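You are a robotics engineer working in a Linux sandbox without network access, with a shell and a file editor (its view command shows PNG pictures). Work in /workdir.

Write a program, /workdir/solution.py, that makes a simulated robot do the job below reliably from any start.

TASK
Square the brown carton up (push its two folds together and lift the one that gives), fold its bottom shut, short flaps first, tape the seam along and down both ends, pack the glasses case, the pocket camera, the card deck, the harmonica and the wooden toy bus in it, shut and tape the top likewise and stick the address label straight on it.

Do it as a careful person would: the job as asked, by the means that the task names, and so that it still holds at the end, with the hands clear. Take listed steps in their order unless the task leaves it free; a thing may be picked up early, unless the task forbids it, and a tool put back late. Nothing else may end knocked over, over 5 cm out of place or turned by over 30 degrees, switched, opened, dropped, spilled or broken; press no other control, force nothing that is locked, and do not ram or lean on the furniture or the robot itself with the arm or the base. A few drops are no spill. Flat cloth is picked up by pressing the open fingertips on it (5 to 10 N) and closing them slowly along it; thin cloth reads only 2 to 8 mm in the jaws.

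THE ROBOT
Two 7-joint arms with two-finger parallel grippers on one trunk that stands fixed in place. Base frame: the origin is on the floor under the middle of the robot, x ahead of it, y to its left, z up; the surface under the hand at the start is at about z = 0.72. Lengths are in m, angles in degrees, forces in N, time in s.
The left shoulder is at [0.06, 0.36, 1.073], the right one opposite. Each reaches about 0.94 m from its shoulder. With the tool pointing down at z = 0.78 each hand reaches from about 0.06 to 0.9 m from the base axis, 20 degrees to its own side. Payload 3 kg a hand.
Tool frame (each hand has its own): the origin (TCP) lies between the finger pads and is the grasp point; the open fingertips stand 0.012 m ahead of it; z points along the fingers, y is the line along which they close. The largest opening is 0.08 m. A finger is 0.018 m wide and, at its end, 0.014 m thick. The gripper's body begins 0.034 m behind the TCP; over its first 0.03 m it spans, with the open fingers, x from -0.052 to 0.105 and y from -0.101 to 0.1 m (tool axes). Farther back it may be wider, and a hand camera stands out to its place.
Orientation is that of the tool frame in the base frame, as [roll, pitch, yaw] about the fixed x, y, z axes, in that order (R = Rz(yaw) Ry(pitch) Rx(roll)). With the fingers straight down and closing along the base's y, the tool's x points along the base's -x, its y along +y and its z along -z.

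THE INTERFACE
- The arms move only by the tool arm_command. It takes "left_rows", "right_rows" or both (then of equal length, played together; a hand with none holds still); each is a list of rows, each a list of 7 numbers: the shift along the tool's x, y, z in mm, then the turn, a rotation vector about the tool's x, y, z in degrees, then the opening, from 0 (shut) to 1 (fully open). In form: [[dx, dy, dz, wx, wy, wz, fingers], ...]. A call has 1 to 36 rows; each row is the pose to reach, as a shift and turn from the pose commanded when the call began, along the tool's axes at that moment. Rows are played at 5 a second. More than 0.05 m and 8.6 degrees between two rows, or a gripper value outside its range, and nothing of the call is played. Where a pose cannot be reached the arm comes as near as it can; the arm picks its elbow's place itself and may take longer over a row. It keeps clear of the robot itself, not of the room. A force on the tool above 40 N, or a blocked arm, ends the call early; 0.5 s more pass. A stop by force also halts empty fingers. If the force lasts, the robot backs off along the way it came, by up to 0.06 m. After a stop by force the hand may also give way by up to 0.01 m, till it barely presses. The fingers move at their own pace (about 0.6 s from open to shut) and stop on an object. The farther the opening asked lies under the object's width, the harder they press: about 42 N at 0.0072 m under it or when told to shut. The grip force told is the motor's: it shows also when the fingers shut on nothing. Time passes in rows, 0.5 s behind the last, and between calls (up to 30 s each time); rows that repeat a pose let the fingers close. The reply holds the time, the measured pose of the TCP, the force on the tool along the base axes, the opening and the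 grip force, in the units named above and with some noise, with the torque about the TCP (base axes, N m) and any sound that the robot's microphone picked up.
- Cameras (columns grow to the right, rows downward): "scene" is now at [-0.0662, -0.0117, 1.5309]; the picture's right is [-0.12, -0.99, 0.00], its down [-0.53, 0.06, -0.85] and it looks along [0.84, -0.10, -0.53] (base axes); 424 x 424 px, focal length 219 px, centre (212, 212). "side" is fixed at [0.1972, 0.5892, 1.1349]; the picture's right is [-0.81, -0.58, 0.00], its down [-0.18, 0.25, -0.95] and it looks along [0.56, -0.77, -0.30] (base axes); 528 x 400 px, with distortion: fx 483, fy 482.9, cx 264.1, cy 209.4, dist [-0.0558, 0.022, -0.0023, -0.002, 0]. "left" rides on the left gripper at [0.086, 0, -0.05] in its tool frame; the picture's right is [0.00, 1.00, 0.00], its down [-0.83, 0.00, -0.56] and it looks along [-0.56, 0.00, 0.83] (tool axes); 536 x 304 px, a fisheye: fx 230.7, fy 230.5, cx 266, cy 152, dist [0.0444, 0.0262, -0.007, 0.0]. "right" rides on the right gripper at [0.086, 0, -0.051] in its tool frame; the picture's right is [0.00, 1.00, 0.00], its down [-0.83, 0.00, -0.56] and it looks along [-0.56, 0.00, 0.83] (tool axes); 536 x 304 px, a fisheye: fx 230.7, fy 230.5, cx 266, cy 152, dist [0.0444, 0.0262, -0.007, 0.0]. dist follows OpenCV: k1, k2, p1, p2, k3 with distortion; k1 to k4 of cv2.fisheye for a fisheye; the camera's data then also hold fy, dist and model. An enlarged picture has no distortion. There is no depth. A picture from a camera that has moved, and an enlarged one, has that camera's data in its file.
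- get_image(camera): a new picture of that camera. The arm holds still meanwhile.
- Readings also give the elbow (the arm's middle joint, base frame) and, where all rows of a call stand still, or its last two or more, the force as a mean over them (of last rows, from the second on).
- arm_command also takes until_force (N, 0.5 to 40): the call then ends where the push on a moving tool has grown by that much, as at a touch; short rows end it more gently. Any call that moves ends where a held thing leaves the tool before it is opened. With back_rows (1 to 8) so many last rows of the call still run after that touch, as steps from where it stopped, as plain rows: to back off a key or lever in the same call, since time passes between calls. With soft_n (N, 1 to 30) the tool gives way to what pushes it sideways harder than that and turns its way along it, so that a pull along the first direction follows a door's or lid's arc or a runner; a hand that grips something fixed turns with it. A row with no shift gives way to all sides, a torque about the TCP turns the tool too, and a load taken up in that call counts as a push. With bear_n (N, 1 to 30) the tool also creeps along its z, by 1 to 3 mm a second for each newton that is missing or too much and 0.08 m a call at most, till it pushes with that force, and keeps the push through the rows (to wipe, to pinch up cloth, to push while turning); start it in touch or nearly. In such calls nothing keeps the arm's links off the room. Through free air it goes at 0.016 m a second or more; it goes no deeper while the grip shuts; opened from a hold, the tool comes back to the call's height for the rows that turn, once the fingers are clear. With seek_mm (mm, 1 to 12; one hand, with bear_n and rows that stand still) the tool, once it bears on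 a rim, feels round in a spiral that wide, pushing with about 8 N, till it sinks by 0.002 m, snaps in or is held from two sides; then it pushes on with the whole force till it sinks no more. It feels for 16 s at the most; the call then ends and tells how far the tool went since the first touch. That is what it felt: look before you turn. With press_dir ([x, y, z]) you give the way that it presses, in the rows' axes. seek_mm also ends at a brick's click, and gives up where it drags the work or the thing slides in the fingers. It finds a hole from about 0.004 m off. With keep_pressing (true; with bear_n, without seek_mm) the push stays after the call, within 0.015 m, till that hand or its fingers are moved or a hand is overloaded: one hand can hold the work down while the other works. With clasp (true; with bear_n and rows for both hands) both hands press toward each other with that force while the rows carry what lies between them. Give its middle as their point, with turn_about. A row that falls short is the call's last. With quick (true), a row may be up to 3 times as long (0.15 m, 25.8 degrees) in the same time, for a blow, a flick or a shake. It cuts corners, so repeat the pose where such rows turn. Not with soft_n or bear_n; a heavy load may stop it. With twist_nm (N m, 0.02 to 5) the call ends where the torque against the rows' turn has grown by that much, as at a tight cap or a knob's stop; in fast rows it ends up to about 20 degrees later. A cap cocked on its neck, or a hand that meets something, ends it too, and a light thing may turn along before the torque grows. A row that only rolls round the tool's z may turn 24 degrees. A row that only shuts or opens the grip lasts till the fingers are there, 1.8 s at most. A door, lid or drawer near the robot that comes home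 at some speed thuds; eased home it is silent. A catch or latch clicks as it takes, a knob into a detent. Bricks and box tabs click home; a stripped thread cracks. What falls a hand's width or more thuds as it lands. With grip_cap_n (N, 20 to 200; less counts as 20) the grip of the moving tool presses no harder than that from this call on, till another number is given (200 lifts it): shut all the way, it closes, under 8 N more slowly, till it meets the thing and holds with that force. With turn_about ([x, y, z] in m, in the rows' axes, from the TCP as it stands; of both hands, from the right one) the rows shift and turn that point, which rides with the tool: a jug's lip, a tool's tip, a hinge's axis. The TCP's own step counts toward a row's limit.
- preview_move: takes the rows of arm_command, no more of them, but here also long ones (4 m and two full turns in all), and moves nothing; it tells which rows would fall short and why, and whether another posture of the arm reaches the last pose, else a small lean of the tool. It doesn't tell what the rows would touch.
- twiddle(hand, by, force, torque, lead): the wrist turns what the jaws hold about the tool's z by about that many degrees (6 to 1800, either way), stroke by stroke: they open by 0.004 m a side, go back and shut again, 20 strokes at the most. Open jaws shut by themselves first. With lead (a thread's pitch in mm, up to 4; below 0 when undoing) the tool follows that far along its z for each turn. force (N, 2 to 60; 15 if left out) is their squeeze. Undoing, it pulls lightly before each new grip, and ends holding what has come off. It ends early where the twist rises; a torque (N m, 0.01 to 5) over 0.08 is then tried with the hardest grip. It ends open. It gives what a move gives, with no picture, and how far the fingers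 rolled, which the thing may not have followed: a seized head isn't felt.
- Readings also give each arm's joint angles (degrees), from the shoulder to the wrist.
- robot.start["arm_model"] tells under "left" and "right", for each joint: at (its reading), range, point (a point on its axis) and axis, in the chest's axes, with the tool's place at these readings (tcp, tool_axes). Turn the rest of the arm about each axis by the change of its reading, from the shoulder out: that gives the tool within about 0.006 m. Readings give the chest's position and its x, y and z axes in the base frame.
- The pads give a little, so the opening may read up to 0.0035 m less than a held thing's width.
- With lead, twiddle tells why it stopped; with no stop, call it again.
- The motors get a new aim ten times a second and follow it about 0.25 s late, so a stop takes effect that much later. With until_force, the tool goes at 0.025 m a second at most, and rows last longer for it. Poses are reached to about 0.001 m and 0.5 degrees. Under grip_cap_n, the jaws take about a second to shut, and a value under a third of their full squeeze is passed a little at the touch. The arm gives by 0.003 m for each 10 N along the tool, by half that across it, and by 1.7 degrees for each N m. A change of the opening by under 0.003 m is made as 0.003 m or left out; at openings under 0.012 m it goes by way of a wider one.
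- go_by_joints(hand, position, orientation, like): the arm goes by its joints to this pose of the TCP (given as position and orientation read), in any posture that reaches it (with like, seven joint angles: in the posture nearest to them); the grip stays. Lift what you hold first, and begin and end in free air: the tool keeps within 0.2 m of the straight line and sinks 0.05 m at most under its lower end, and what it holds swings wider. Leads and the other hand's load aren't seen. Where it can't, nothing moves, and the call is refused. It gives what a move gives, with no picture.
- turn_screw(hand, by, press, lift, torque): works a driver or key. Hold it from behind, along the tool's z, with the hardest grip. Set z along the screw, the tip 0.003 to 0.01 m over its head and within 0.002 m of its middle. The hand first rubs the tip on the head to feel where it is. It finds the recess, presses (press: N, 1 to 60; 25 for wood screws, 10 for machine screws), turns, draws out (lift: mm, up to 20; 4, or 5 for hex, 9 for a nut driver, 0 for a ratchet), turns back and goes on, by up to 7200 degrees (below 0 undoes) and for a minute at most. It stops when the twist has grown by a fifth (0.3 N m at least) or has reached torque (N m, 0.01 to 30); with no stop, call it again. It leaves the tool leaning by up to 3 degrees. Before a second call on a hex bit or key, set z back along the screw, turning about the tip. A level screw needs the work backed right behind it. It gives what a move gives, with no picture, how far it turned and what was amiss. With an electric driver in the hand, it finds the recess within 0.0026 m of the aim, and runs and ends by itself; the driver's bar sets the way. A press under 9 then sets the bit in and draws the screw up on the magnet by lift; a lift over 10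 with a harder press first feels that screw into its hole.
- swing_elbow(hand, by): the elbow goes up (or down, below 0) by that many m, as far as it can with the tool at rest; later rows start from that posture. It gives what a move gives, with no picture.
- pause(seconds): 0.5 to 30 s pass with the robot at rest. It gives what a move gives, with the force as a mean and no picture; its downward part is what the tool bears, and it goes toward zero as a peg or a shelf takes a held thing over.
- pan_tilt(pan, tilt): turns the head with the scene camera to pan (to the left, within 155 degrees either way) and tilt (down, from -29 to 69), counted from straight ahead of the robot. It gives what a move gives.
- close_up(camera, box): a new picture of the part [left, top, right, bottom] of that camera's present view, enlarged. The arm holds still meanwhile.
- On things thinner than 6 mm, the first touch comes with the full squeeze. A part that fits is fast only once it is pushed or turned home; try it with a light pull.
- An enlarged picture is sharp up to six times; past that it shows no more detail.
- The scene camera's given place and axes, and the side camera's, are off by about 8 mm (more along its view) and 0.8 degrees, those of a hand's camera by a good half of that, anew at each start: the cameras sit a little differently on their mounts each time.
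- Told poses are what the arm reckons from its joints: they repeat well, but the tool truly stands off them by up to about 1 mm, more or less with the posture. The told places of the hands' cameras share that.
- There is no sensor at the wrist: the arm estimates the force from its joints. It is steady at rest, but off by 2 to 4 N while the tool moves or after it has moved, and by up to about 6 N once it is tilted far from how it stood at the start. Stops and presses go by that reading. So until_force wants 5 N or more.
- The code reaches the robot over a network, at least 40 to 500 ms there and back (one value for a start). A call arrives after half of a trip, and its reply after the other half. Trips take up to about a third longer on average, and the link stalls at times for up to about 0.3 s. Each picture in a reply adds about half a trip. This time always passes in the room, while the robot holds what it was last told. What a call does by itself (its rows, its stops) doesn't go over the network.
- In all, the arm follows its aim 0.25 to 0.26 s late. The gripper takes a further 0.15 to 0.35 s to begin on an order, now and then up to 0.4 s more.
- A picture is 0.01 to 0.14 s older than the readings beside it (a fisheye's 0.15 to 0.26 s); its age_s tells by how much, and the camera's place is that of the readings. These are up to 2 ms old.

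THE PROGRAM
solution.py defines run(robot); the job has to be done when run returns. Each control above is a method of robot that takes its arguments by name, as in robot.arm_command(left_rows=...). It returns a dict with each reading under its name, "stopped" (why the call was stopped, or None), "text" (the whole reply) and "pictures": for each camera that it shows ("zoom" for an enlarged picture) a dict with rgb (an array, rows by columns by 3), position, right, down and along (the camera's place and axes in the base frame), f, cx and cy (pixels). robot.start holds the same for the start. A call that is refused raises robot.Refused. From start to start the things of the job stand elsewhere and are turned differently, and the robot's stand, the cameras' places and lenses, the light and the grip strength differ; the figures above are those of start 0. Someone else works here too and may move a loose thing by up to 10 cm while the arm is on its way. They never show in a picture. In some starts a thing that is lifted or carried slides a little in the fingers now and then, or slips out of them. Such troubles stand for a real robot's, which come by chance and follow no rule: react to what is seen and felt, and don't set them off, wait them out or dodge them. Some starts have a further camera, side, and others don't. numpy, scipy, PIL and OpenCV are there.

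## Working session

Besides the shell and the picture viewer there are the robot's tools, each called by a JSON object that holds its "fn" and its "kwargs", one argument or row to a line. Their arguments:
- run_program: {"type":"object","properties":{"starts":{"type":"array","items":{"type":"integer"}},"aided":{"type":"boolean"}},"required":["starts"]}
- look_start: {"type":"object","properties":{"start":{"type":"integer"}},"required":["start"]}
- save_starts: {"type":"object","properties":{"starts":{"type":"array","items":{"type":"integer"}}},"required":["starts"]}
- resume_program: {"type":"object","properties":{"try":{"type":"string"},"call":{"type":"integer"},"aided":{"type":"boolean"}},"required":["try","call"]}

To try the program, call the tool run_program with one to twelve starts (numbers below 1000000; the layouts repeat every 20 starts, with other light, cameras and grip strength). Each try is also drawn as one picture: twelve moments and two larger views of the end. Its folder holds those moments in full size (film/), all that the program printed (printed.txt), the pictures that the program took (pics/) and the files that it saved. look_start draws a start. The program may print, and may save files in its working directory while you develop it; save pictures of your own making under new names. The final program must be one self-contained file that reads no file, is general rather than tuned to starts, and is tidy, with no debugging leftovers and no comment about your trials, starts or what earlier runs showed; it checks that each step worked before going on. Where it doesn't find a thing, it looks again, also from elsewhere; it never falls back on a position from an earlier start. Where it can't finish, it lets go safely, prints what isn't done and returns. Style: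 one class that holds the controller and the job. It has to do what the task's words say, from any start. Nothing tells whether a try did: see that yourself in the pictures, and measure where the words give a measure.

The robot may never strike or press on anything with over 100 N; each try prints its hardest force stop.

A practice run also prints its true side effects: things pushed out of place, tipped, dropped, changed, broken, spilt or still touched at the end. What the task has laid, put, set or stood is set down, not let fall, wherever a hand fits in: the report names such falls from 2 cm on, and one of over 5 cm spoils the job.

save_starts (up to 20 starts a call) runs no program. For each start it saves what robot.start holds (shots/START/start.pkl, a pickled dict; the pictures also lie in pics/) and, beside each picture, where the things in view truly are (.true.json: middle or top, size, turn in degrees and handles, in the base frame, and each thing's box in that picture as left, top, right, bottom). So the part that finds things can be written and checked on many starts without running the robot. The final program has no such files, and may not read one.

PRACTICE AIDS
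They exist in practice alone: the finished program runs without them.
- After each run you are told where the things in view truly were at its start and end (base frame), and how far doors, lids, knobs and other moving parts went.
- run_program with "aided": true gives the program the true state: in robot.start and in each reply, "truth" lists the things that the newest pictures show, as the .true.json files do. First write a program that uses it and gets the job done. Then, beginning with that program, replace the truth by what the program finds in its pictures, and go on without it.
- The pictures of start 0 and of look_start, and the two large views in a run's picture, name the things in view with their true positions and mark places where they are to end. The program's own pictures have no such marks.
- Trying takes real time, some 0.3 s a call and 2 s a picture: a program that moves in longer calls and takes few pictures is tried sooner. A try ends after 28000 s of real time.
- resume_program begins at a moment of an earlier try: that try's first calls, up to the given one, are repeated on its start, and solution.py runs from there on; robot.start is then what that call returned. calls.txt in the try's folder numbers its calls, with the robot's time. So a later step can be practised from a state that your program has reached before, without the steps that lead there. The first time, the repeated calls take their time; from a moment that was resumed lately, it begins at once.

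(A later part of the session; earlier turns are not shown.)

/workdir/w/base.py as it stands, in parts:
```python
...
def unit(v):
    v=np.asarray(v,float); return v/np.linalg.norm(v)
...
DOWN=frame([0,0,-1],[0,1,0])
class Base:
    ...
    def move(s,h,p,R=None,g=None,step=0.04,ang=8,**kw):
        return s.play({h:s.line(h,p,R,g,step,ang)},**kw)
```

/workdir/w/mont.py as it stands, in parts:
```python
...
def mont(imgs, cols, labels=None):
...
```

View /workdir/w/v.png

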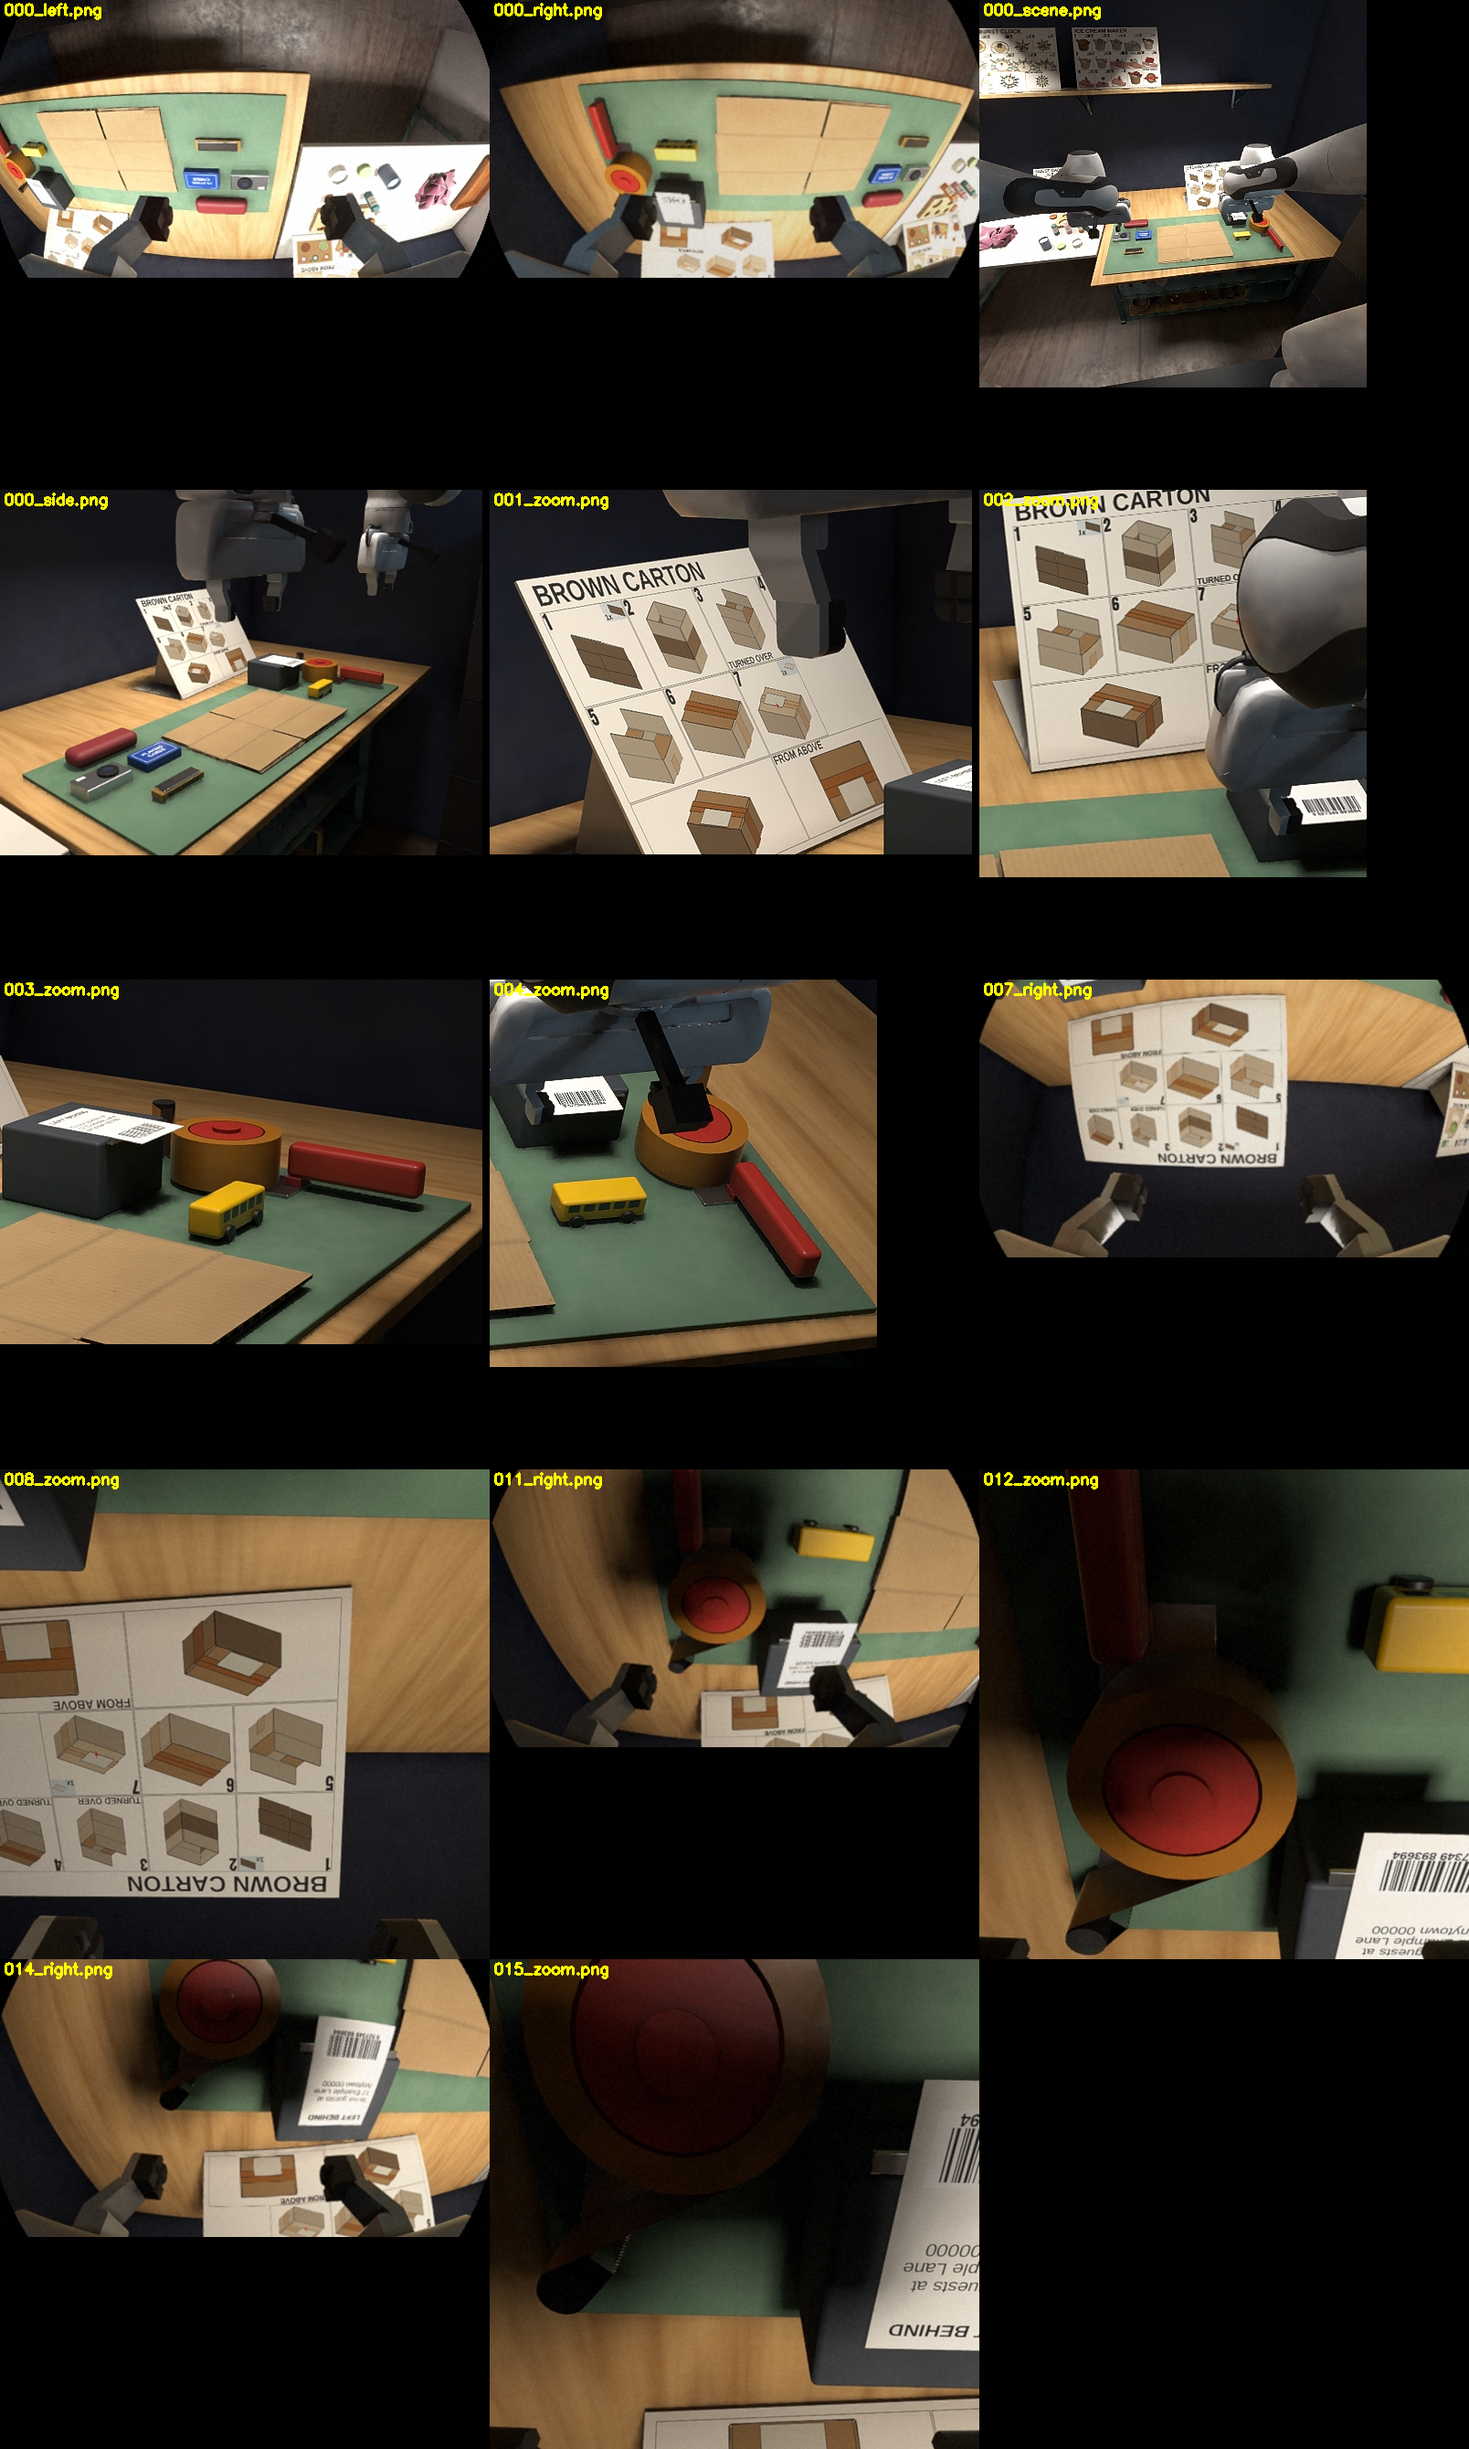

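```bash
cd /workdir; cat w/base.py > solution.py; cat >> solution.py <<'EOF'
import json
def campose(cam,target,right):
    # tool pose so that the hand camera at cam looks at target
    al=unit(np.array(target)-np.array(cam)); r=np.array(right,float); r=unit(r-al*(r@al)); d=np.cross(al,r)
    C=np.column_stack([r,d,al]); Ct=np.column_stack([[0,1,0],[-0.827,0,-0.562],[-0.562,0,0.827]])
    R=C@np.linalg.inv(Ct); R=Rot.from_matrix(R).as_matrix()
    return np.array(cam)-R@np.array([0.086,0,-0.051]),R
def run(robot):
    b=Base(robot)
    T={}
    def shot(box=None):
        r=robot.get_image(camera='right')
        for t in r['truth']['things'] if isinstance(r['truth'],dict) else r['truth']: T[t['name']]=t
        if box: robot.close_up(camera='right',box=box)
    b.move('right',*campose([0.80,-0.42,1.04],[1.1,-0.43,0.86],[0,1,0]))
    shot([146,32,386,272]); robot.close_up(camera='right',box=[150,140,270,260]); robot.close_up(camera='right',box=[260,140,380,260]);robot.close_up(camera='right',box=[170,50,290,170])
    G=np.array([0.727,-0.61,0.758])
    b.move('right',*campose([0.74,-0.60,1.05],G+[0.01,0,0],[0,1,0])); shot([146,32,386,272])
    b.move('right',*campose([0.84,-0.61,0.96],G+[0.11,0,0],[0,1,0])); shot([196,82,336,222])
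    b.move('right',*campose([0.76,-0.40,0.98],G+[0.07,0,0],[1,0,0])); shot([166,52,366,252])
    b.move('right',[0.7,-0.6,1.05],DOWN)
    b.move('right',*campose([0.72,-0.82,0.92],G+[0.03,0,0],[-1,0,0])); shot([126,12,406,292]); robot.close_up(camera='right',box=[136,92,256,212])
    for n in T:
        if 'carton' not in n or 'leaf' in n: print(T[n])
EOF
```

```text
(no output)
```

{"fn": "run_program", "kwargs": {
  "starts": [1],
  "aided": true
}}

```text
start 1: the program ran to its end; ended at 18 s after 20 calls; force stops 0; side effects: none; picture: runs/003_start1/film.png
truly, at the start (base frame, m): brown carton middle [0.705, -0.11, 0.731], turned -90.0 degrees; glasses case middle [0.87, 0.12, 0.746], turned -90.0 degrees; brown carton inside top [0.66, -0.11, 0.812], turned -90.0 degrees; pocket camera middle [0.77, 0.195, 0.743], turned -90.0 degrees; card deck middle [0.77, 0.074, 0.738], turned -90.0 degrees; harmonica middle [0.66, 0.12, 0.739], turned -90.0 degrees; wooden toy bus middle [0.695, -0.465, 0.746], turned -90.0 degrees; address label middle [0.825, -0.475, 0.804], turned -90.0 degrees; brown carton back bottom flap middle [0.614, -0.27, 0.74], turned to 0.0 degrees (shut 90.0, open 0.0); brown carton front bottom flap middle [0.614, -0.11, 0.731], turned to 0.0 degrees (shut 90.0, open 0.0); brown carton left bottom flap middle [0.618, -0.08, 0.737], turned to 0.0 degrees (shut 90.0, open 0.0); brown carton back wall middle [0.705, -0.27, 0.74], turned to 178.0 degrees (shut 90.0, open 0.0); brown carton left wall middle [0.705, -0.08, 0.737], turned to 2.0 degrees (shut 90.0, open 0.0); green work board middle [0.735, -0.21, 0.724], turned -90.0 degrees; brown carton back top flap middle [0.796, -0.27, 0.74], turned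 to 0.0 degrees (shut 90.0, open 0.0); brown carton left top flap middle [0.792, -0.08, 0.737], turned to 0.0 degrees (shut 90.0, open 0.0)
truly, at the end (base frame, m): brown carton middle [0.705, -0.11, 0.731], turned -90.0 degrees; glasses case middle [0.87, 0.12, 0.746], turned -90.0 degrees; brown carton inside top [0.66, -0.11, 0.812], turned -90.0 degrees; pocket camera middle [0.77, 0.195, 0.743], turned -90.0 degrees; card deck middle [0.77, 0.074, 0.738], turned -90.0 degrees; harmonica middle [0.66, 0.12, 0.739], turned -90.0 degrees; wooden toy bus middle [0.695, -0.465, 0.746], turned -90.0 degrees; address label middle [0.825, -0.475, 0.804], turned -90.0 degrees; red tape gun middle [0.728, -0.605, 0.758], turned 0.0 degrees; label feeder middle [0.851, -0.475, 0.766], turned -90.0 degrees; brown carton right wall middle [0.705, -0.301, 0.734], turned to 2.0 degrees (shut 90.0, open 0.0); brown carton right bottom flap middle [0.617, -0.3, 0.734], turned to -0.0 degrees (shut 90.0, open 0.0); brown carton back wall middle [0.705, -0.27, 0.74], turned to 178.0 degrees (shut 90.0, open 0.0); brown carton back bottom flap middle [0.614, -0.27, 0.74], turned to 0.0 degrees (shut 90.0, open 0.0); brown carton right top flap middle [0.792, -0.3, 0.734], turned to -0.0 degrees (shut 90.0, open 0.0); brown carton back top flap middle [0.796, -0.27, 0.74], turned to 0.0 degrees (shut 90.0, open 0.0)
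truly, parts that move: brown carton back bottom flap turns from 90 (shut) to 0 (open) degrees: 0 at the start, 0 to 0 on the way, 0 at the end; brown carton front bottom flap turns from 90 (shut) to 0 (open) degrees: 0 at the start, 0 to 0 on the way, 0 at the end; brown carton left bottom flap turns from 90 (shut) to 0 (open) degrees: 0 at the start, 0 to 0 on the way, 0 at the end; brown carton back wall turns from 90 (shut) to 0 (open) degrees: 178 at the start, 178 to 178 on the way, 178 at the end; brown carton left wall turns from 90 (shut) to 0 (open) degrees: 2 at the start, 2 to 2 on the way, 2 at the end; brown carton back top flap turns from 90 (shut) to 0 (open) degrees: 0 at the start, 0 to 0 on the way, 0 at the end; brown carton left top flap turns from 90 (shut) to 0 (open) degrees: 0 at the start, 0 to 0 on the way, 0 at the end; brown carton right top flap turns from 90 (shut) to 0 (open) degrees: -0 at the start, -0 to -0 on the way, -0 at the end
STOP stopped in row 8 (right hand): the arm was blocked; the commanded pose is now the measured one
{'name': 'glasses case', 'centre': [0.87, 0.12, 0.746], 'size': [0.145, 0.054, 0.034], 'yaw': -90.0, 'tilt': 0, 'foot_top_z': [0.729, 0.763]}
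{'name': 'pocket camera', 'centre': [0.77, 0.195, 0.743], 'size': [0.094, 0.055, 0.028], 'yaw': -90.0, 'tilt': 0, 'foot_top_z': [0.729, 0.757]}
{'name': 'card deck', 'centre': [0.77, 0.074, 0.738], 'size': [0.088, 0.057, 0.019], 'yaw': -90.0, 'tilt': 0, 'foot_top_z': [0.729, 0.748]}
{'name': 'harmonica', 'centre': [0.66, 0.12, 0.739], 'size': [0.1, 0.027, 0.02], 'yaw': -90.0, 'tilt': 0, 'foot_top_z': [0.729, 0.749]}
{'name': 'wooden toy bus', 'centre': [0.695, -0.465, 0.746], 'size': [0.09, 0.039, 0.034], 'yaw': -90.0, 'tilt': 0, 'foot_top_z': [0.729, 0.763]}
{'name': 'address label', 'centre': [0.825, -0.475, 0.804], 'size': [0.076, 0.114, 0.0], 'yaw': -90.0, 'tilt': 0, 'foot_top_z': [0.803, 0.805]}
{'name': 'label feeder', 'centre': [0.851, -0.475, 0.766], 'size': [0.12, 0.118, 0.075], 'yaw': -90.0, 'tilt': 0, 'foot_top_z': [0.729, 0.804]}
{'name': 'carton leaflet', 'centre': [1.121, -0.454, 0.853], 'size': [0.42, 0.193, 0.265], 'yaw': -100.0, 'tilt': 0, 'foot_top_z': [0.72, 0.985]}
{'name': 'red tape gun', 'centre': [0.728, -0.605, 0.758], 'size': [0.307, 0.125, 0.058], 'yaw': 0.0, 'tilt': 0, 'foot_top_z': [0.729, 0.787], 'handles': [[0.635, -0.622, 0.758]]}
{'name': 'green work board', 'centre': [0.735, -0.21, 0.724], 'size': [0.94, 0.38, 0.009], 'yaw': -90.0, 'tilt': 0, 'foot_top_z': [0.72, 0.729]}
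```

```bash
cd /workdir; cat > w/show.py <<'EOF'
import sys,glob,os; sys.path.insert(0,'/workdir/w')
from mont import *
import argparse
ap=argparse.ArgumentParser(); ap.add_argument('files',nargs='+'); ap.add_argument('-c',type=int,default=3); ap.add_argument('-s',type=float,default=1); ap.add_argument('-g',type=float,default=1); ap.add_argument('-r',action='store_true'); ap.add_argument('-o',default='/workdir/w/v.png'); ap.add_argument('-w',type=int,default=0)
a=ap.parse_args()
ims=[]
for f in a.files:
    i=np.array(Image.open(f).convert('RGB'))
    if a.g!=1: i=(255*(i/255.)**a.g).astype(np.uint8)
    if a.r: i=np.ascontiguousarray(i[::-1,::-1])
    s=a.w/i.shape[1] if a.w else a.s
    if s!=1: i=cv2.resize(i,None,fx=s,fy=s,interpolation=cv2.INTER_AREA if s<1 else cv2.INTER_CUBIC)
    ims.append(i)
M=mont(ims,min(a.c,len(ims)),[os.path.basename(f)[:-4] for f in a.files]); Image.fromarray(M).save(a.o); print(M.shape)
EOF
python3 w/show.py runs/003_start1/pics/*zoom.png -r -g 0.8
```

```text
(1608, 1608, 3)
```

View /workdir/w/v.png

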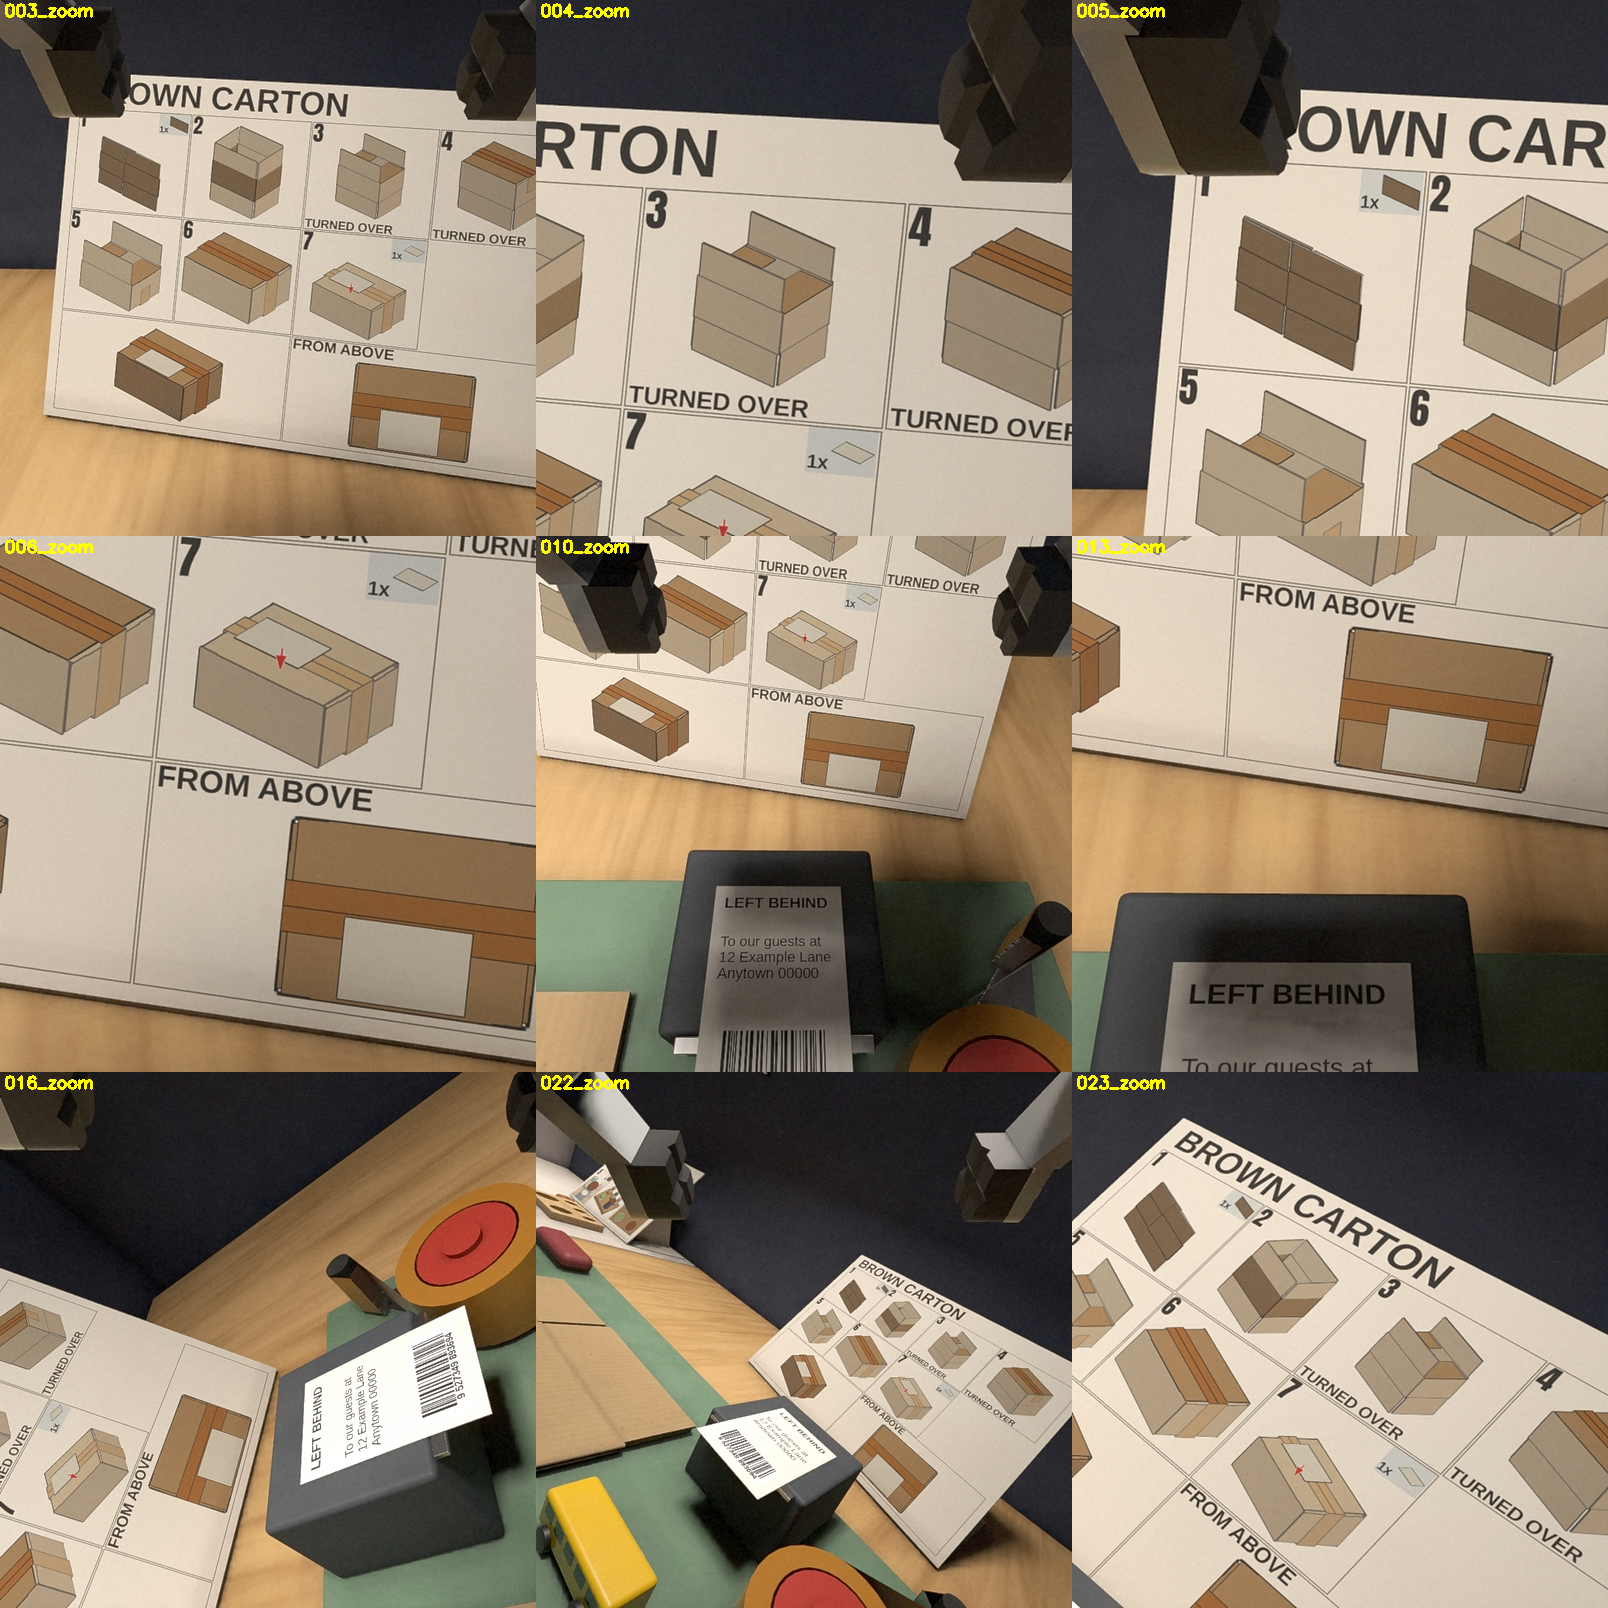

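```bash
cd /workdir; for f in runs/003_start1/pics/0*_right.json; do python3 -c "
import json,sys; d=json.load(open('$f')); print('$f'[-14:], d['position'], d['along'], d['right'])"; done; cat runs/003_start1/calls.txt | tr '\n' ';'; python3 w/show.py runs/003_start1/film.png -s 0.8
```

```text
000_right.json [0.3918, -0.2539, 1.0931] [0.5633, 0.0005, -0.8263] [-0.0004, 1.0, 0.0004]
002_right.json [0.7992, -0.4203, 1.039] [0.8573, -0.0289, -0.5141] [0.023, 0.9996, -0.0178]
009_right.json [0.7649, -0.4885, 1.0496] [0.6, -0.0271, -0.7996] [0.0133, 0.9996, -0.0238]
012_right.json [0.765, -0.4883, 1.0498] [0.6001, -0.0271, -0.7996] [0.0132, 0.9996, -0.0239]
015_right.json [0.6936, -0.2773, 1.0119] [0.5209, -0.7047, -0.4818] [0.7366, 0.0857, 0.6709]
021_right.json [0.5873, -0.5966, 0.9829] [0.8292, 0.4869, -0.2744] [-0.5585, 0.7026, -0.4411]
1 3.1 s arm_command;2 3.2 s get_image;3 3.4 s close_up;4 3.6 s close_up;5 3.7 s close_up;6 3.9 s close_up;7 5.5 s arm_command;8 5.6 s get_image;9 5.8 s close_up;10 6.7 s arm_command;11 6.8 s get_image;12 6.9 s close_up;13 10.4 s arm_command;14 10.5 s get_image;15 10.6 s close_up;16 14.3 s arm_command;17 17.2 s arm_command;18 17.3 s get_image;19 17.4 s close_up;20 17.6 s close_up;(800, 1024, 3)
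```

View /workdir/w/v.png

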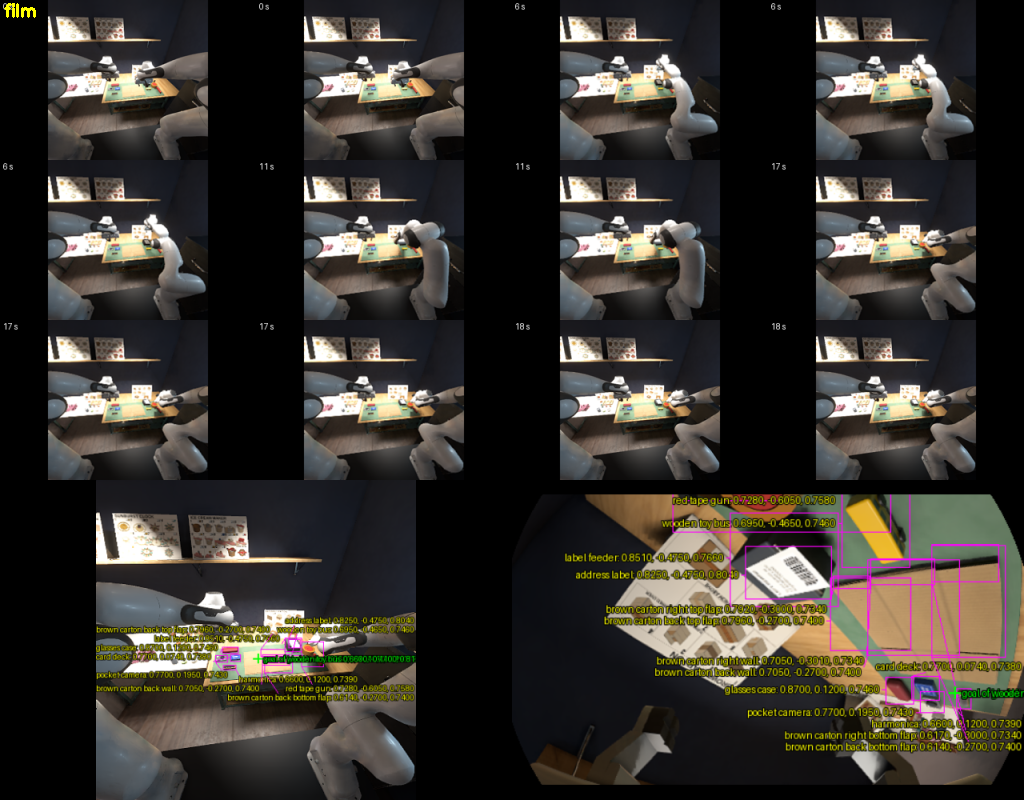

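```bash
cd /workdir; cat > w/kin.py <<'EOF'
import numpy as np, pickle
from scipy.spatial.transform import Rotation as Rot
from base import *
ST=pickle.load(open('/workdir/shots/0/start.pkl','rb'))
CH=np.array([0,0,1.073])
def rodr(a,t):
    K=np.array([[0,-a[2],a[1]],[a[2],0,-a[0]],[-a[1],a[0],0]]); return np.eye(3)+np.sin(t)*K+(1-np.cos(t))*K@K
class Arm:
    def __init__(s,h,st=ST):
        m=st['arm_model'][h]; s.h=h
        s.q0=np.array(m['at']); s.rng=np.array(m['range']); s.pt=np.array(m['point'])+CH; s.ax=np.array([unit(a) for a in m['axis']])
        s.tcp=np.array(m['tcp'])+CH; s.R0=Rot.from_matrix(np.array(m['tool_axes']).T).as_matrix()
    def fk(s,q,full=False):
        R=np.eye(3); t=np.zeros(3); P=[];A=[]
        for i in range(7):
            P.append(R@s.pt[i]+t); A.append(R@s.ax[i])
            Q=rodr(s.ax[i],np.radians(q[i]-s.q0[i]))
            t=t+R@(s.pt[i]-Q@s.pt[i]); R=R@Q
        p=R@s.tcp+t; Rt=R@s.R0
        return (p,Rt,np.array(P),np.array(A)) if full else (p,Rt)
    def ik(s,p,R,q,it=60,margin=3,centre=0.0):
        q=np.array(q,float); lo,hi=s.rng[:,0]+margin,s.rng[:,1]-margin
        for k in range(it):
            pp,RR,P,A=s.fk(q,True)
            e=np.r_[p-pp,0.3*Rot.from_matrix(R@RR.T).as_rotvec()]
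            if np.linalg.norm(e)<2e-4 and (centre==0 or k>8): break
            J=np.vstack([np.cross(A,pp-P).T,0.3*A.T])
            w=np.ones(7)
            for _ in range(3):
                Jw=J*w; Ji=Jw.T@np.linalg.inv(Jw@Jw.T+1e-4*np.eye(6))
                dq=w*(Ji@e)
                if centre:
                    u=(q-(lo+hi)/2)/((hi-lo)/2); g=-centre*u**5
                    dq+=w*((np.eye(7)-Ji@Jw)@g)
                bad=((q<=lo+1e-6)&(dq<0))|((q>=hi-1e-6)&(dq>0))
                if not (bad&(w>0)).any(): break
                w[bad]=0
            dq=np.degrees(dq); dq*=min(1,15/max(1e-9,abs(dq).max()))
            q=np.clip(q+dq,lo,hi)
        pp,RR=s.fk(q)
        return q,np.linalg.norm(p-pp),np.degrees(np.linalg.norm(Rot.from_matrix(R@RR.T).as_rotvec()))
    def solve(s,p,R,n=12,seed=0):
        rs=np.random.RandomState(seed); out=[]
        for k in range(n):
            q0=s.q0 if k==0 else s.rng[:,0]+rs.rand(7)*(s.rng[:,1]-s.rng[:,0])
            q,ep,er=s.ik(np.array(p,float),R,q0)
            if ep<1e-3 and er<0.5: out.append(q)
        return out
    def track(s,poses,q=None,centre=0.1):
        q=s.q0 if q is None else q; out=[]
        for p,R in poses:
            q,ep,er=s.ik(np.array(p,float),R,q,centre=centre,it=25); out.append((q,ep,er))
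        return out
ARM={h:Arm(h) for h in('left','right')}
def RX(a): return Rot.from_euler('x',a,degrees=True).as_matrix()
def RY(a): return Rot.from_euler('y',a,degrees=True).as_matrix()
def RZ(a): return Rot.from_euler('z',a,degrees=True).as_matrix()
def interp(a,b,step=0.03,ang=6):
    rv=Rot.from_matrix(a[1].T@b[1]).as_rotvec(); p0,p1=np.array(a[0],float),np.array(b[0],float)
    n=max(1,int(np.ceil(max(np.linalg.norm(p1-p0)/step,np.degrees(np.linalg.norm(rv))/ang))))
    return [(p0+(p1-p0)*k/n,a[1]@Rot.from_rotvec(rv*k/n).as_matrix()) for k in range(1,n+1)]
def check(h,keys,q=None,verbose=True):
    A=ARM[h]; q=A.q0 if q is None else q; cur=A.fk(q); worst=0
    for k in keys:
        o=A.track(interp(cur,k),q); q=o[-1][0]; cur=k
        ep=max(x[1] for x in o); er=max(x[2] for x in o); worst=max(worst,ep)
        if verbose:
            P=A.fk(q,True)[2]
            print(h,np.round(k[0],3),'q',np.round(q).astype(int),'err %.0fmm %.0fdeg'%(ep*1e3,er),'elbow',np.round(P[3],2),'wrist',np.round(P[5],2),'d=%.3f'%np.linalg.norm(P[5]-P[0]))
    return q,worst
EOF
cd w; python3 - <<'EOF'
from kin import *
A=ARM['right']
print(A.fk([3.5, 32.2, -1.7, 96.2, -3.9, 11.9, 5.9])[0], A.fk([-16.4, 58.5, 0.4, 49.4, -0.3, 72.0, -16.1])[0])
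# reach map pointing down
for h in ('left','right'):
  for z in (0.75,0.9,1.0):
    row=[]
    for y in np.arange(-0.7,0.31,0.1):
        best=0
        for x in np.arange(0.3,1.0,0.02):
            q,ep,er=ARM[h].ik(np.array([x,y,z]),DOWN,ARM[h].q0,it=40)
            if ep<1e-3: best=x
        row.append('%.2f'%best)
    print(h,z,row)
print(np.round(np.arange(-0.7,0.31,0.1),1))
EOF
```

```text
[ 0.84970511 -0.32949629  1.01954976] [ 0.82029735 -0.58079015  0.92140964]
left 0.75 ['0.00', '0.00', '0.00', '0.30', '0.50', '0.62', '0.70', '0.76', '0.80', '0.84', '0.84']
left 0.9 ['0.00', '0.00', '0.00', '0.32', '0.52', '0.64', '0.72', '0.78', '0.82', '0.84', '0.86']
left 1.0 ['0.00', '0.00', '0.00', '0.00', '0.50', '0.62', '0.70', '0.76', '0.80', '0.84', '0.84']
right 0.75 ['0.78', '0.82', '0.84', '0.84', '0.84', '0.84', '0.80', '0.76', '0.70', '0.62', '0.50']
right 0.9 ['0.78', '0.82', '0.84', '0.86', '0.86', '0.84', '0.82', '0.78', '0.72', '0.64', '0.52']
right 1.0 ['0.78', '0.80', '0.84', '0.84', '0.84', '0.84', '0.80', '0.76', '0.70', '0.62', '0.50']
[-0.7 -0.6 -0.5 -0.4 -0.3 -0.2 -0.1 -0.   0.1  0.2  0.3]
```

```bash
cd /workdir; cat >> w/base.py <<'EOF'
def RX(a): return Rot.from_euler('x',a,degrees=True).as_matrix()
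def RY(a): return Rot.from_euler('y',a,degrees=True).as_matrix()
def RZ(a): return Rot.from_euler('z',a,degrees=True).as_matrix()
def project(pic,p):
    d=np.asarray(p,float)-np.array(pic['position']); x,y,z=d@pic['right'],d@pic['down'],d@pic['along']
    fy=pic.get('fy',pic['f'])
    if pic.get('model')=='fisheye':
        r=np.hypot(x,y); t=np.arctan2(r,z); k=pic['dist']; td=t*(1+k[0]*t**2+k[1]*t**4+k[2]*t**6+k[3]*t**8); sc=td/np.maximum(r,1e-9)
        return np.stack([pic['cx']+pic['f']*x*sc,pic['cy']+fy*y*sc],-1)
    return np.stack([pic['cx']+pic['f']*x/z,pic['cy']+fy*y/z],-1)
def things(r):
    t=r.get('truth',[]); t=t['things'] if isinstance(t,dict) else t
    return {x['name']:x for x in t}
def zoom(robot,cam,p,size,pic=None):
    pic=pic or robot.get_image(camera=cam)['pictures'][cam]
    u,v=project(pic,p); h=size/2/np.linalg.norm(np.array(p)-pic['position'])*pic['f']
    H,W=pic['rgb'].shape[:2]
    box=[int(max(0,u-h)),int(max(0,v-h)),int(min(W,u+h)),int(min(H,v+h))]
    try: return robot.close_up(camera=cam,box=box)
    except robot.Refused as e: print('zoom refused',e,box)
def rd(r,h):
    return '%s t=%.1f p=%s F=%s T=%s gap=%.4f q=%s'%(h[0],r['t'],r[h+'_position'],r[h+'_contact_force'],r[h+'_torque'],r[h+'_finger_gap'],[int(x) for x in r[h+'_joint angles']])
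EOF
cat w/base.py > solution.py; cat >> solution.py <<'EOF'
def run(robot):
    b=Base(robot)
    H=np.array([0.85,-0.64,0.758])
    b.move('right',[0.76,-0.66,0.88],DOWN); zoom(robot,'right',H,0.14)
    b.move('right',[0.79,-0.63,0.86],RZ(70)@DOWN); print(rd(b.last,'right')); zoom(robot,'right',H,0.14)
    b.move('right',[0.66,-0.622,0.90],DOWN)
    b.move('right',[0.66,-0.622,0.758],DOWN,0.7); print(rd(b.last,'right'))
    b.move('right',[0.66,-0.622,0.758],DOWN,0.0); print(b.last['text'])
    robot.pause(seconds=1); 
    b.move('right',[0.66,-0.622,0.80],step=0.01); print(rd(robot.pause(seconds=1),'right'))
    b.move('right',[0.66,-0.622,0.95]); print(rd(robot.pause(seconds=1),'right'))
    r=robot.get_image(camera='right'); print(things(r).get('red tape gun'))
    b.move('right',[0.40,-0.15,1.10],RZ(60)@DOWN)
    b.move('left',[0.5,0.3,1.10])
    c=b.P['right']+RZ(60)@np.array([0.13,0.017,0]); hd=b.P['right']+RZ(60)@np.array([0.19,0.0,0])
    r=zoom(robot,'scene',c,0.36); print(things(r).get('red tape gun')); zoom(robot,'scene',hd,0.16); zoom(robot,'side',hd,0.2)
    b.move('right',[0.40,-0.15,1.15],RZ(60)@RX(-45)@DOWN); print(rd(b.last,'right'))
    hd=b.P['right']+RZ(60)@np.array([0.19,0.0,0])
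    zoom(robot,'scene',hd,0.18);zoom(robot,'side',hd,0.2)
    b.move('right',[0.40,-0.15,1.15],RZ(60)@RX(45)@DOWN); print(rd(b.last,'right'))
    zoom(robot,'scene',hd,0.18);zoom(robot,'side',hd,0.2)
EOF
cd w; python3 - <<'EOF'
from kin import *
check('right',[([0.76,-0.66,0.88],DOWN),([0.79,-0.63,0.86],RZ(70)@DOWN),([0.66,-0.622,0.9],DOWN),([0.4,-0.15,1.1],RZ(60)@DOWN),([0.4,-0.15,1.15],RZ(60)@RX(-45)@DOWN),([0.4,-0.15,1.15],RZ(60)@RX(45)@DOWN)])
EOF
```

```text
right [ 0.76 -0.66  0.88] q [-19  52  -7  68   6  61 -26] err 0mm 0deg elbow [ 0.34 -0.46  1.2 ] wrist [ 0.68 -0.62  1.09] d=0.674
right [ 0.79 -0.63  0.86] q [-23  58   5  60  -5  63 -88] err 0mm 0deg elbow [ 0.35 -0.48  1.17] wrist [ 0.71 -0.6   1.07] d=0.690
right [ 0.66  -0.622  0.9  ] q [-16  30  -8 103   5  48 -27] err 0mm 0deg elbow [ 0.28 -0.44  1.31] wrist [ 0.58 -0.58  1.11] d=0.568
right [ 0.4  -0.15  1.1 ] q [ 14 -29  16 142   8  66 -35] err 0mm 0deg elbow [-0.02 -0.36  1.39] wrist [ 0.32 -0.19  1.31] d=0.390
right [ 0.4  -0.15  1.15] q [  6 -46  36 151 -21  50 -12] err 0mm 0deg elbow [-0.12 -0.33  1.34] wrist [ 0.22 -0.14  1.28] d=0.340
right [ 0.4  -0.15  1.15] q [ 17 -11  -1 121  31 103 -47] err 0mm 0deg elbow [ 0.08 -0.36  1.4 ] wrist [ 0.46 -0.25  1.34] d=0.492
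```

{"fn": "run_program", "kwargs": {
  "starts": [1],
  "aided": true
}}

```text
start 1: the program ran to its end; ended at 32 s after 33 calls; force stops 0; side effects: parcel gun is still touched; picture: runs/004_start1/film.png
truly, at the start (base frame, m): brown carton middle [0.705, -0.11, 0.731], turned -90.0 degrees; glasses case middle [0.87, 0.12, 0.746], turned -90.0 degrees; brown carton inside top [0.66, -0.11, 0.812], turned -90.0 degrees; pocket camera middle [0.77, 0.195, 0.743], turned -90.0 degrees; card deck middle [0.77, 0.074, 0.738], turned -90.0 degrees; harmonica middle [0.66, 0.12, 0.739], turned -90.0 degrees; wooden toy bus middle [0.695, -0.465, 0.746], turned -90.0 degrees; address label middle [0.825, -0.475, 0.804], turned -90.0 degrees; brown carton back bottom flap middle [0.614, -0.27, 0.74], turned to 0.0 degrees (shut 90.0, open 0.0); brown carton front bottom flap middle [0.614, -0.11, 0.731], turned to 0.0 degrees (shut 90.0, open 0.0); brown carton left bottom flap middle [0.618, -0.08, 0.737], turned to 0.0 degrees (shut 90.0, open 0.0); brown carton back wall middle [0.705, -0.27, 0.74], turned to 178.0 degrees (shut 90.0, open 0.0); brown carton left wall middle [0.705, -0.08, 0.737], turned to 2.0 degrees (shut 90.0, open 0.0); green work board middle [0.735, -0.21, 0.724], turned -90.0 degrees; brown carton back top flap middle [0.796, -0.27, 0.74], turned to 0.0 degrees (shut 90.0, open 0.0); brown carton left top flap middle [0.792, -0.08, 0.737], turned to 0.0 degrees (shut 90.0, open 0.0)
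truly, at the end (base frame, m): brown carton middle [0.705, -0.11, 0.731], turned -90.0 degrees; glasses case middle [0.87, 0.12, 0.746], turned -90.0 degrees; brown carton inside top [0.66, -0.11, 0.812], turned -90.0 degrees; pocket camera middle [0.77, 0.195, 0.743], turned -90.0 degrees; card deck middle [0.77, 0.074, 0.738], turned -90.0 degrees; harmonica middle [0.66, 0.12, 0.739], turned -90.0 degrees; wooden toy bus middle [0.695, -0.465, 0.746], turned -90.0 degrees; address label middle [0.825, -0.475, 0.804], turned -90.0 degrees; red tape gun middle [0.394, -0.08, 1.134], turned 86.0 degrees
truly, parts that move: brown carton back bottom flap turns from 90 (shut) to 0 (open) degrees: 0 at the start, 0 to 0 on the way, 0 at the end; brown carton front bottom flap turns from 90 (shut) to 0 (open) degrees: 0 at the start, 0 to 0 on the way, 0 at the end; brown carton left bottom flap turns from 90 (shut) to 0 (open) degrees: 0 at the start, 0 to 0 on the way, 0 at the end; brown carton back wall turns from 90 (shut) to 0 (open) degrees: 178 at the start, 178 to 178 on the way, 178 at the end; brown carton left wall turns from 90 (shut) to 0 (open) degrees: 2 at the start, 2 to 2 on the way, 2 at the end; brown carton back top flap turns from 90 (shut) to 0 (open) degrees: 0 at the start, 0 to 0 on the way, 0 at the end; brown carton left top flap turns from 90 (shut) to 0 (open) degrees: 0 at the start, 0 to 0 on the way, 0 at the end; brown carton right top flap turns from 90 (shut) to 0 (open) degrees: -0 at the start, -0 to -0 on the way, -0 at the end
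r t=6.1 p=[0.7899, -0.6298, 0.8596] F=[-0.3, -1.1, 1.7] T=[0.06, -0.13, 0.08] gap=0.0800 q=[-23, 57, 6, 60, -5, 62, -88]
r t=10.2 p=[0.6602, -0.6221, 0.7583] F=[-0.9, -1.0, 0.9] T=[0.05, -0.14, -0.03] gap=0.0562 q=[-18, 45, -4, 100, 6, 34, -27]
t: 11.7
left_position: [0.5849, 0.1155, 1.0718]
left_orientation: [-179.9, 0.1, 179.9]
left_contact_force: [0.8, -0.8, 0.2]
left_mean force: [0.77, -0.63, 0.34]
left_torque: [0.1, -0.05, -0.05]
left_finger_gap: 0.08
left_gripper_force: 0.0
left_joint angles: [20.1, 5.3, 5.0, 111.8, -0.5, 62.8, 25.2]
left_elbow: [0.162, 0.3149, 1.38]
right_position: [0.6602, -0.622, 0.7576]
right_orientation: [-179.9, -0.2, 179.9]
right_contact_force: [-2.1, -0.5, 0.8]
right_mean force: [-0.8, -1.38, 0.72]
right_torque: [0.09, -0.43, 0.17]
right_finger_gap: 0.0218
right_gripper_force: 35.6
right_joint angles: [-18.9, 45.6, -4.9, 100.3, 6.0, 34.5, -27.2]
right_elbow: [0.326, -0.458, 1.235]
right joints allow a turn about the tool's z of: [170.0, -210.0]
chest position: [0.0001, 0.0001, 1.073]
chest axes: [[1.0, 0.0, 0.0], [0.0, 1.0, 0.0], [0.0, 0.0, 1.0]]
head pan, tilt: [-6.6, 35.9]
r t=16.5 p=[0.6602, -0.6217, 0.7997] F=[-0.6, 0.6, -4.4] T=[-0.17, 0.34, -0.04] gap=0.0218 q=[-18, 40, -5, 102, 5, 37, -27]
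r t=19.5 p=[0.6598, -0.6215, 0.9497] F=[0.1, 0.2, -3.4] T=[-0.22, 0.43, 0.02] gap=0.0218 q=[-17, 25, -6, 101, 3, 52, -25]
{'name': 'red tape gun', 'centre': [0.717, -0.604, 0.91], 'size': [0.307, 0.125, 0.058], 'yaw': 0.0, 'tilt': 34, 'foot_top_z': [0.801, 1.02], 'handles': [[0.64, -0.622, 0.962]]}
{'name': 'red tape gun', 'centre': [0.414, -0.092, 1.06], 'size': [0.307, 0.125, 0.058], 'yaw': 60.0, 'tilt': 34, 'foot_top_z': [0.949, 1.17], 'handles': [[0.39, -0.167, 1.112]]}
r t=27.9 p=[0.4001, -0.1492, 1.1498] F=[0.3, 1.1, -5.1] T=[-0.37, 0.09, -0.21] gap=0.0218 q=[3, -46, 37, 151, -18, 49, -14]
r t=31.7 p=[0.4005, -0.1498, 1.1499] F=[1.1, -1.6, -4.2] T=[-0.08, 0.12, 0.24] gap=0.0218 q=[14, -10, 1, 121, 31, 102, -47]
```

```bash
cd /workdir; python3 w/show.py runs/004_start1/pics/*zoom.png -g 0.7 -w 480
```

```text
(1440, 1440, 3)
```

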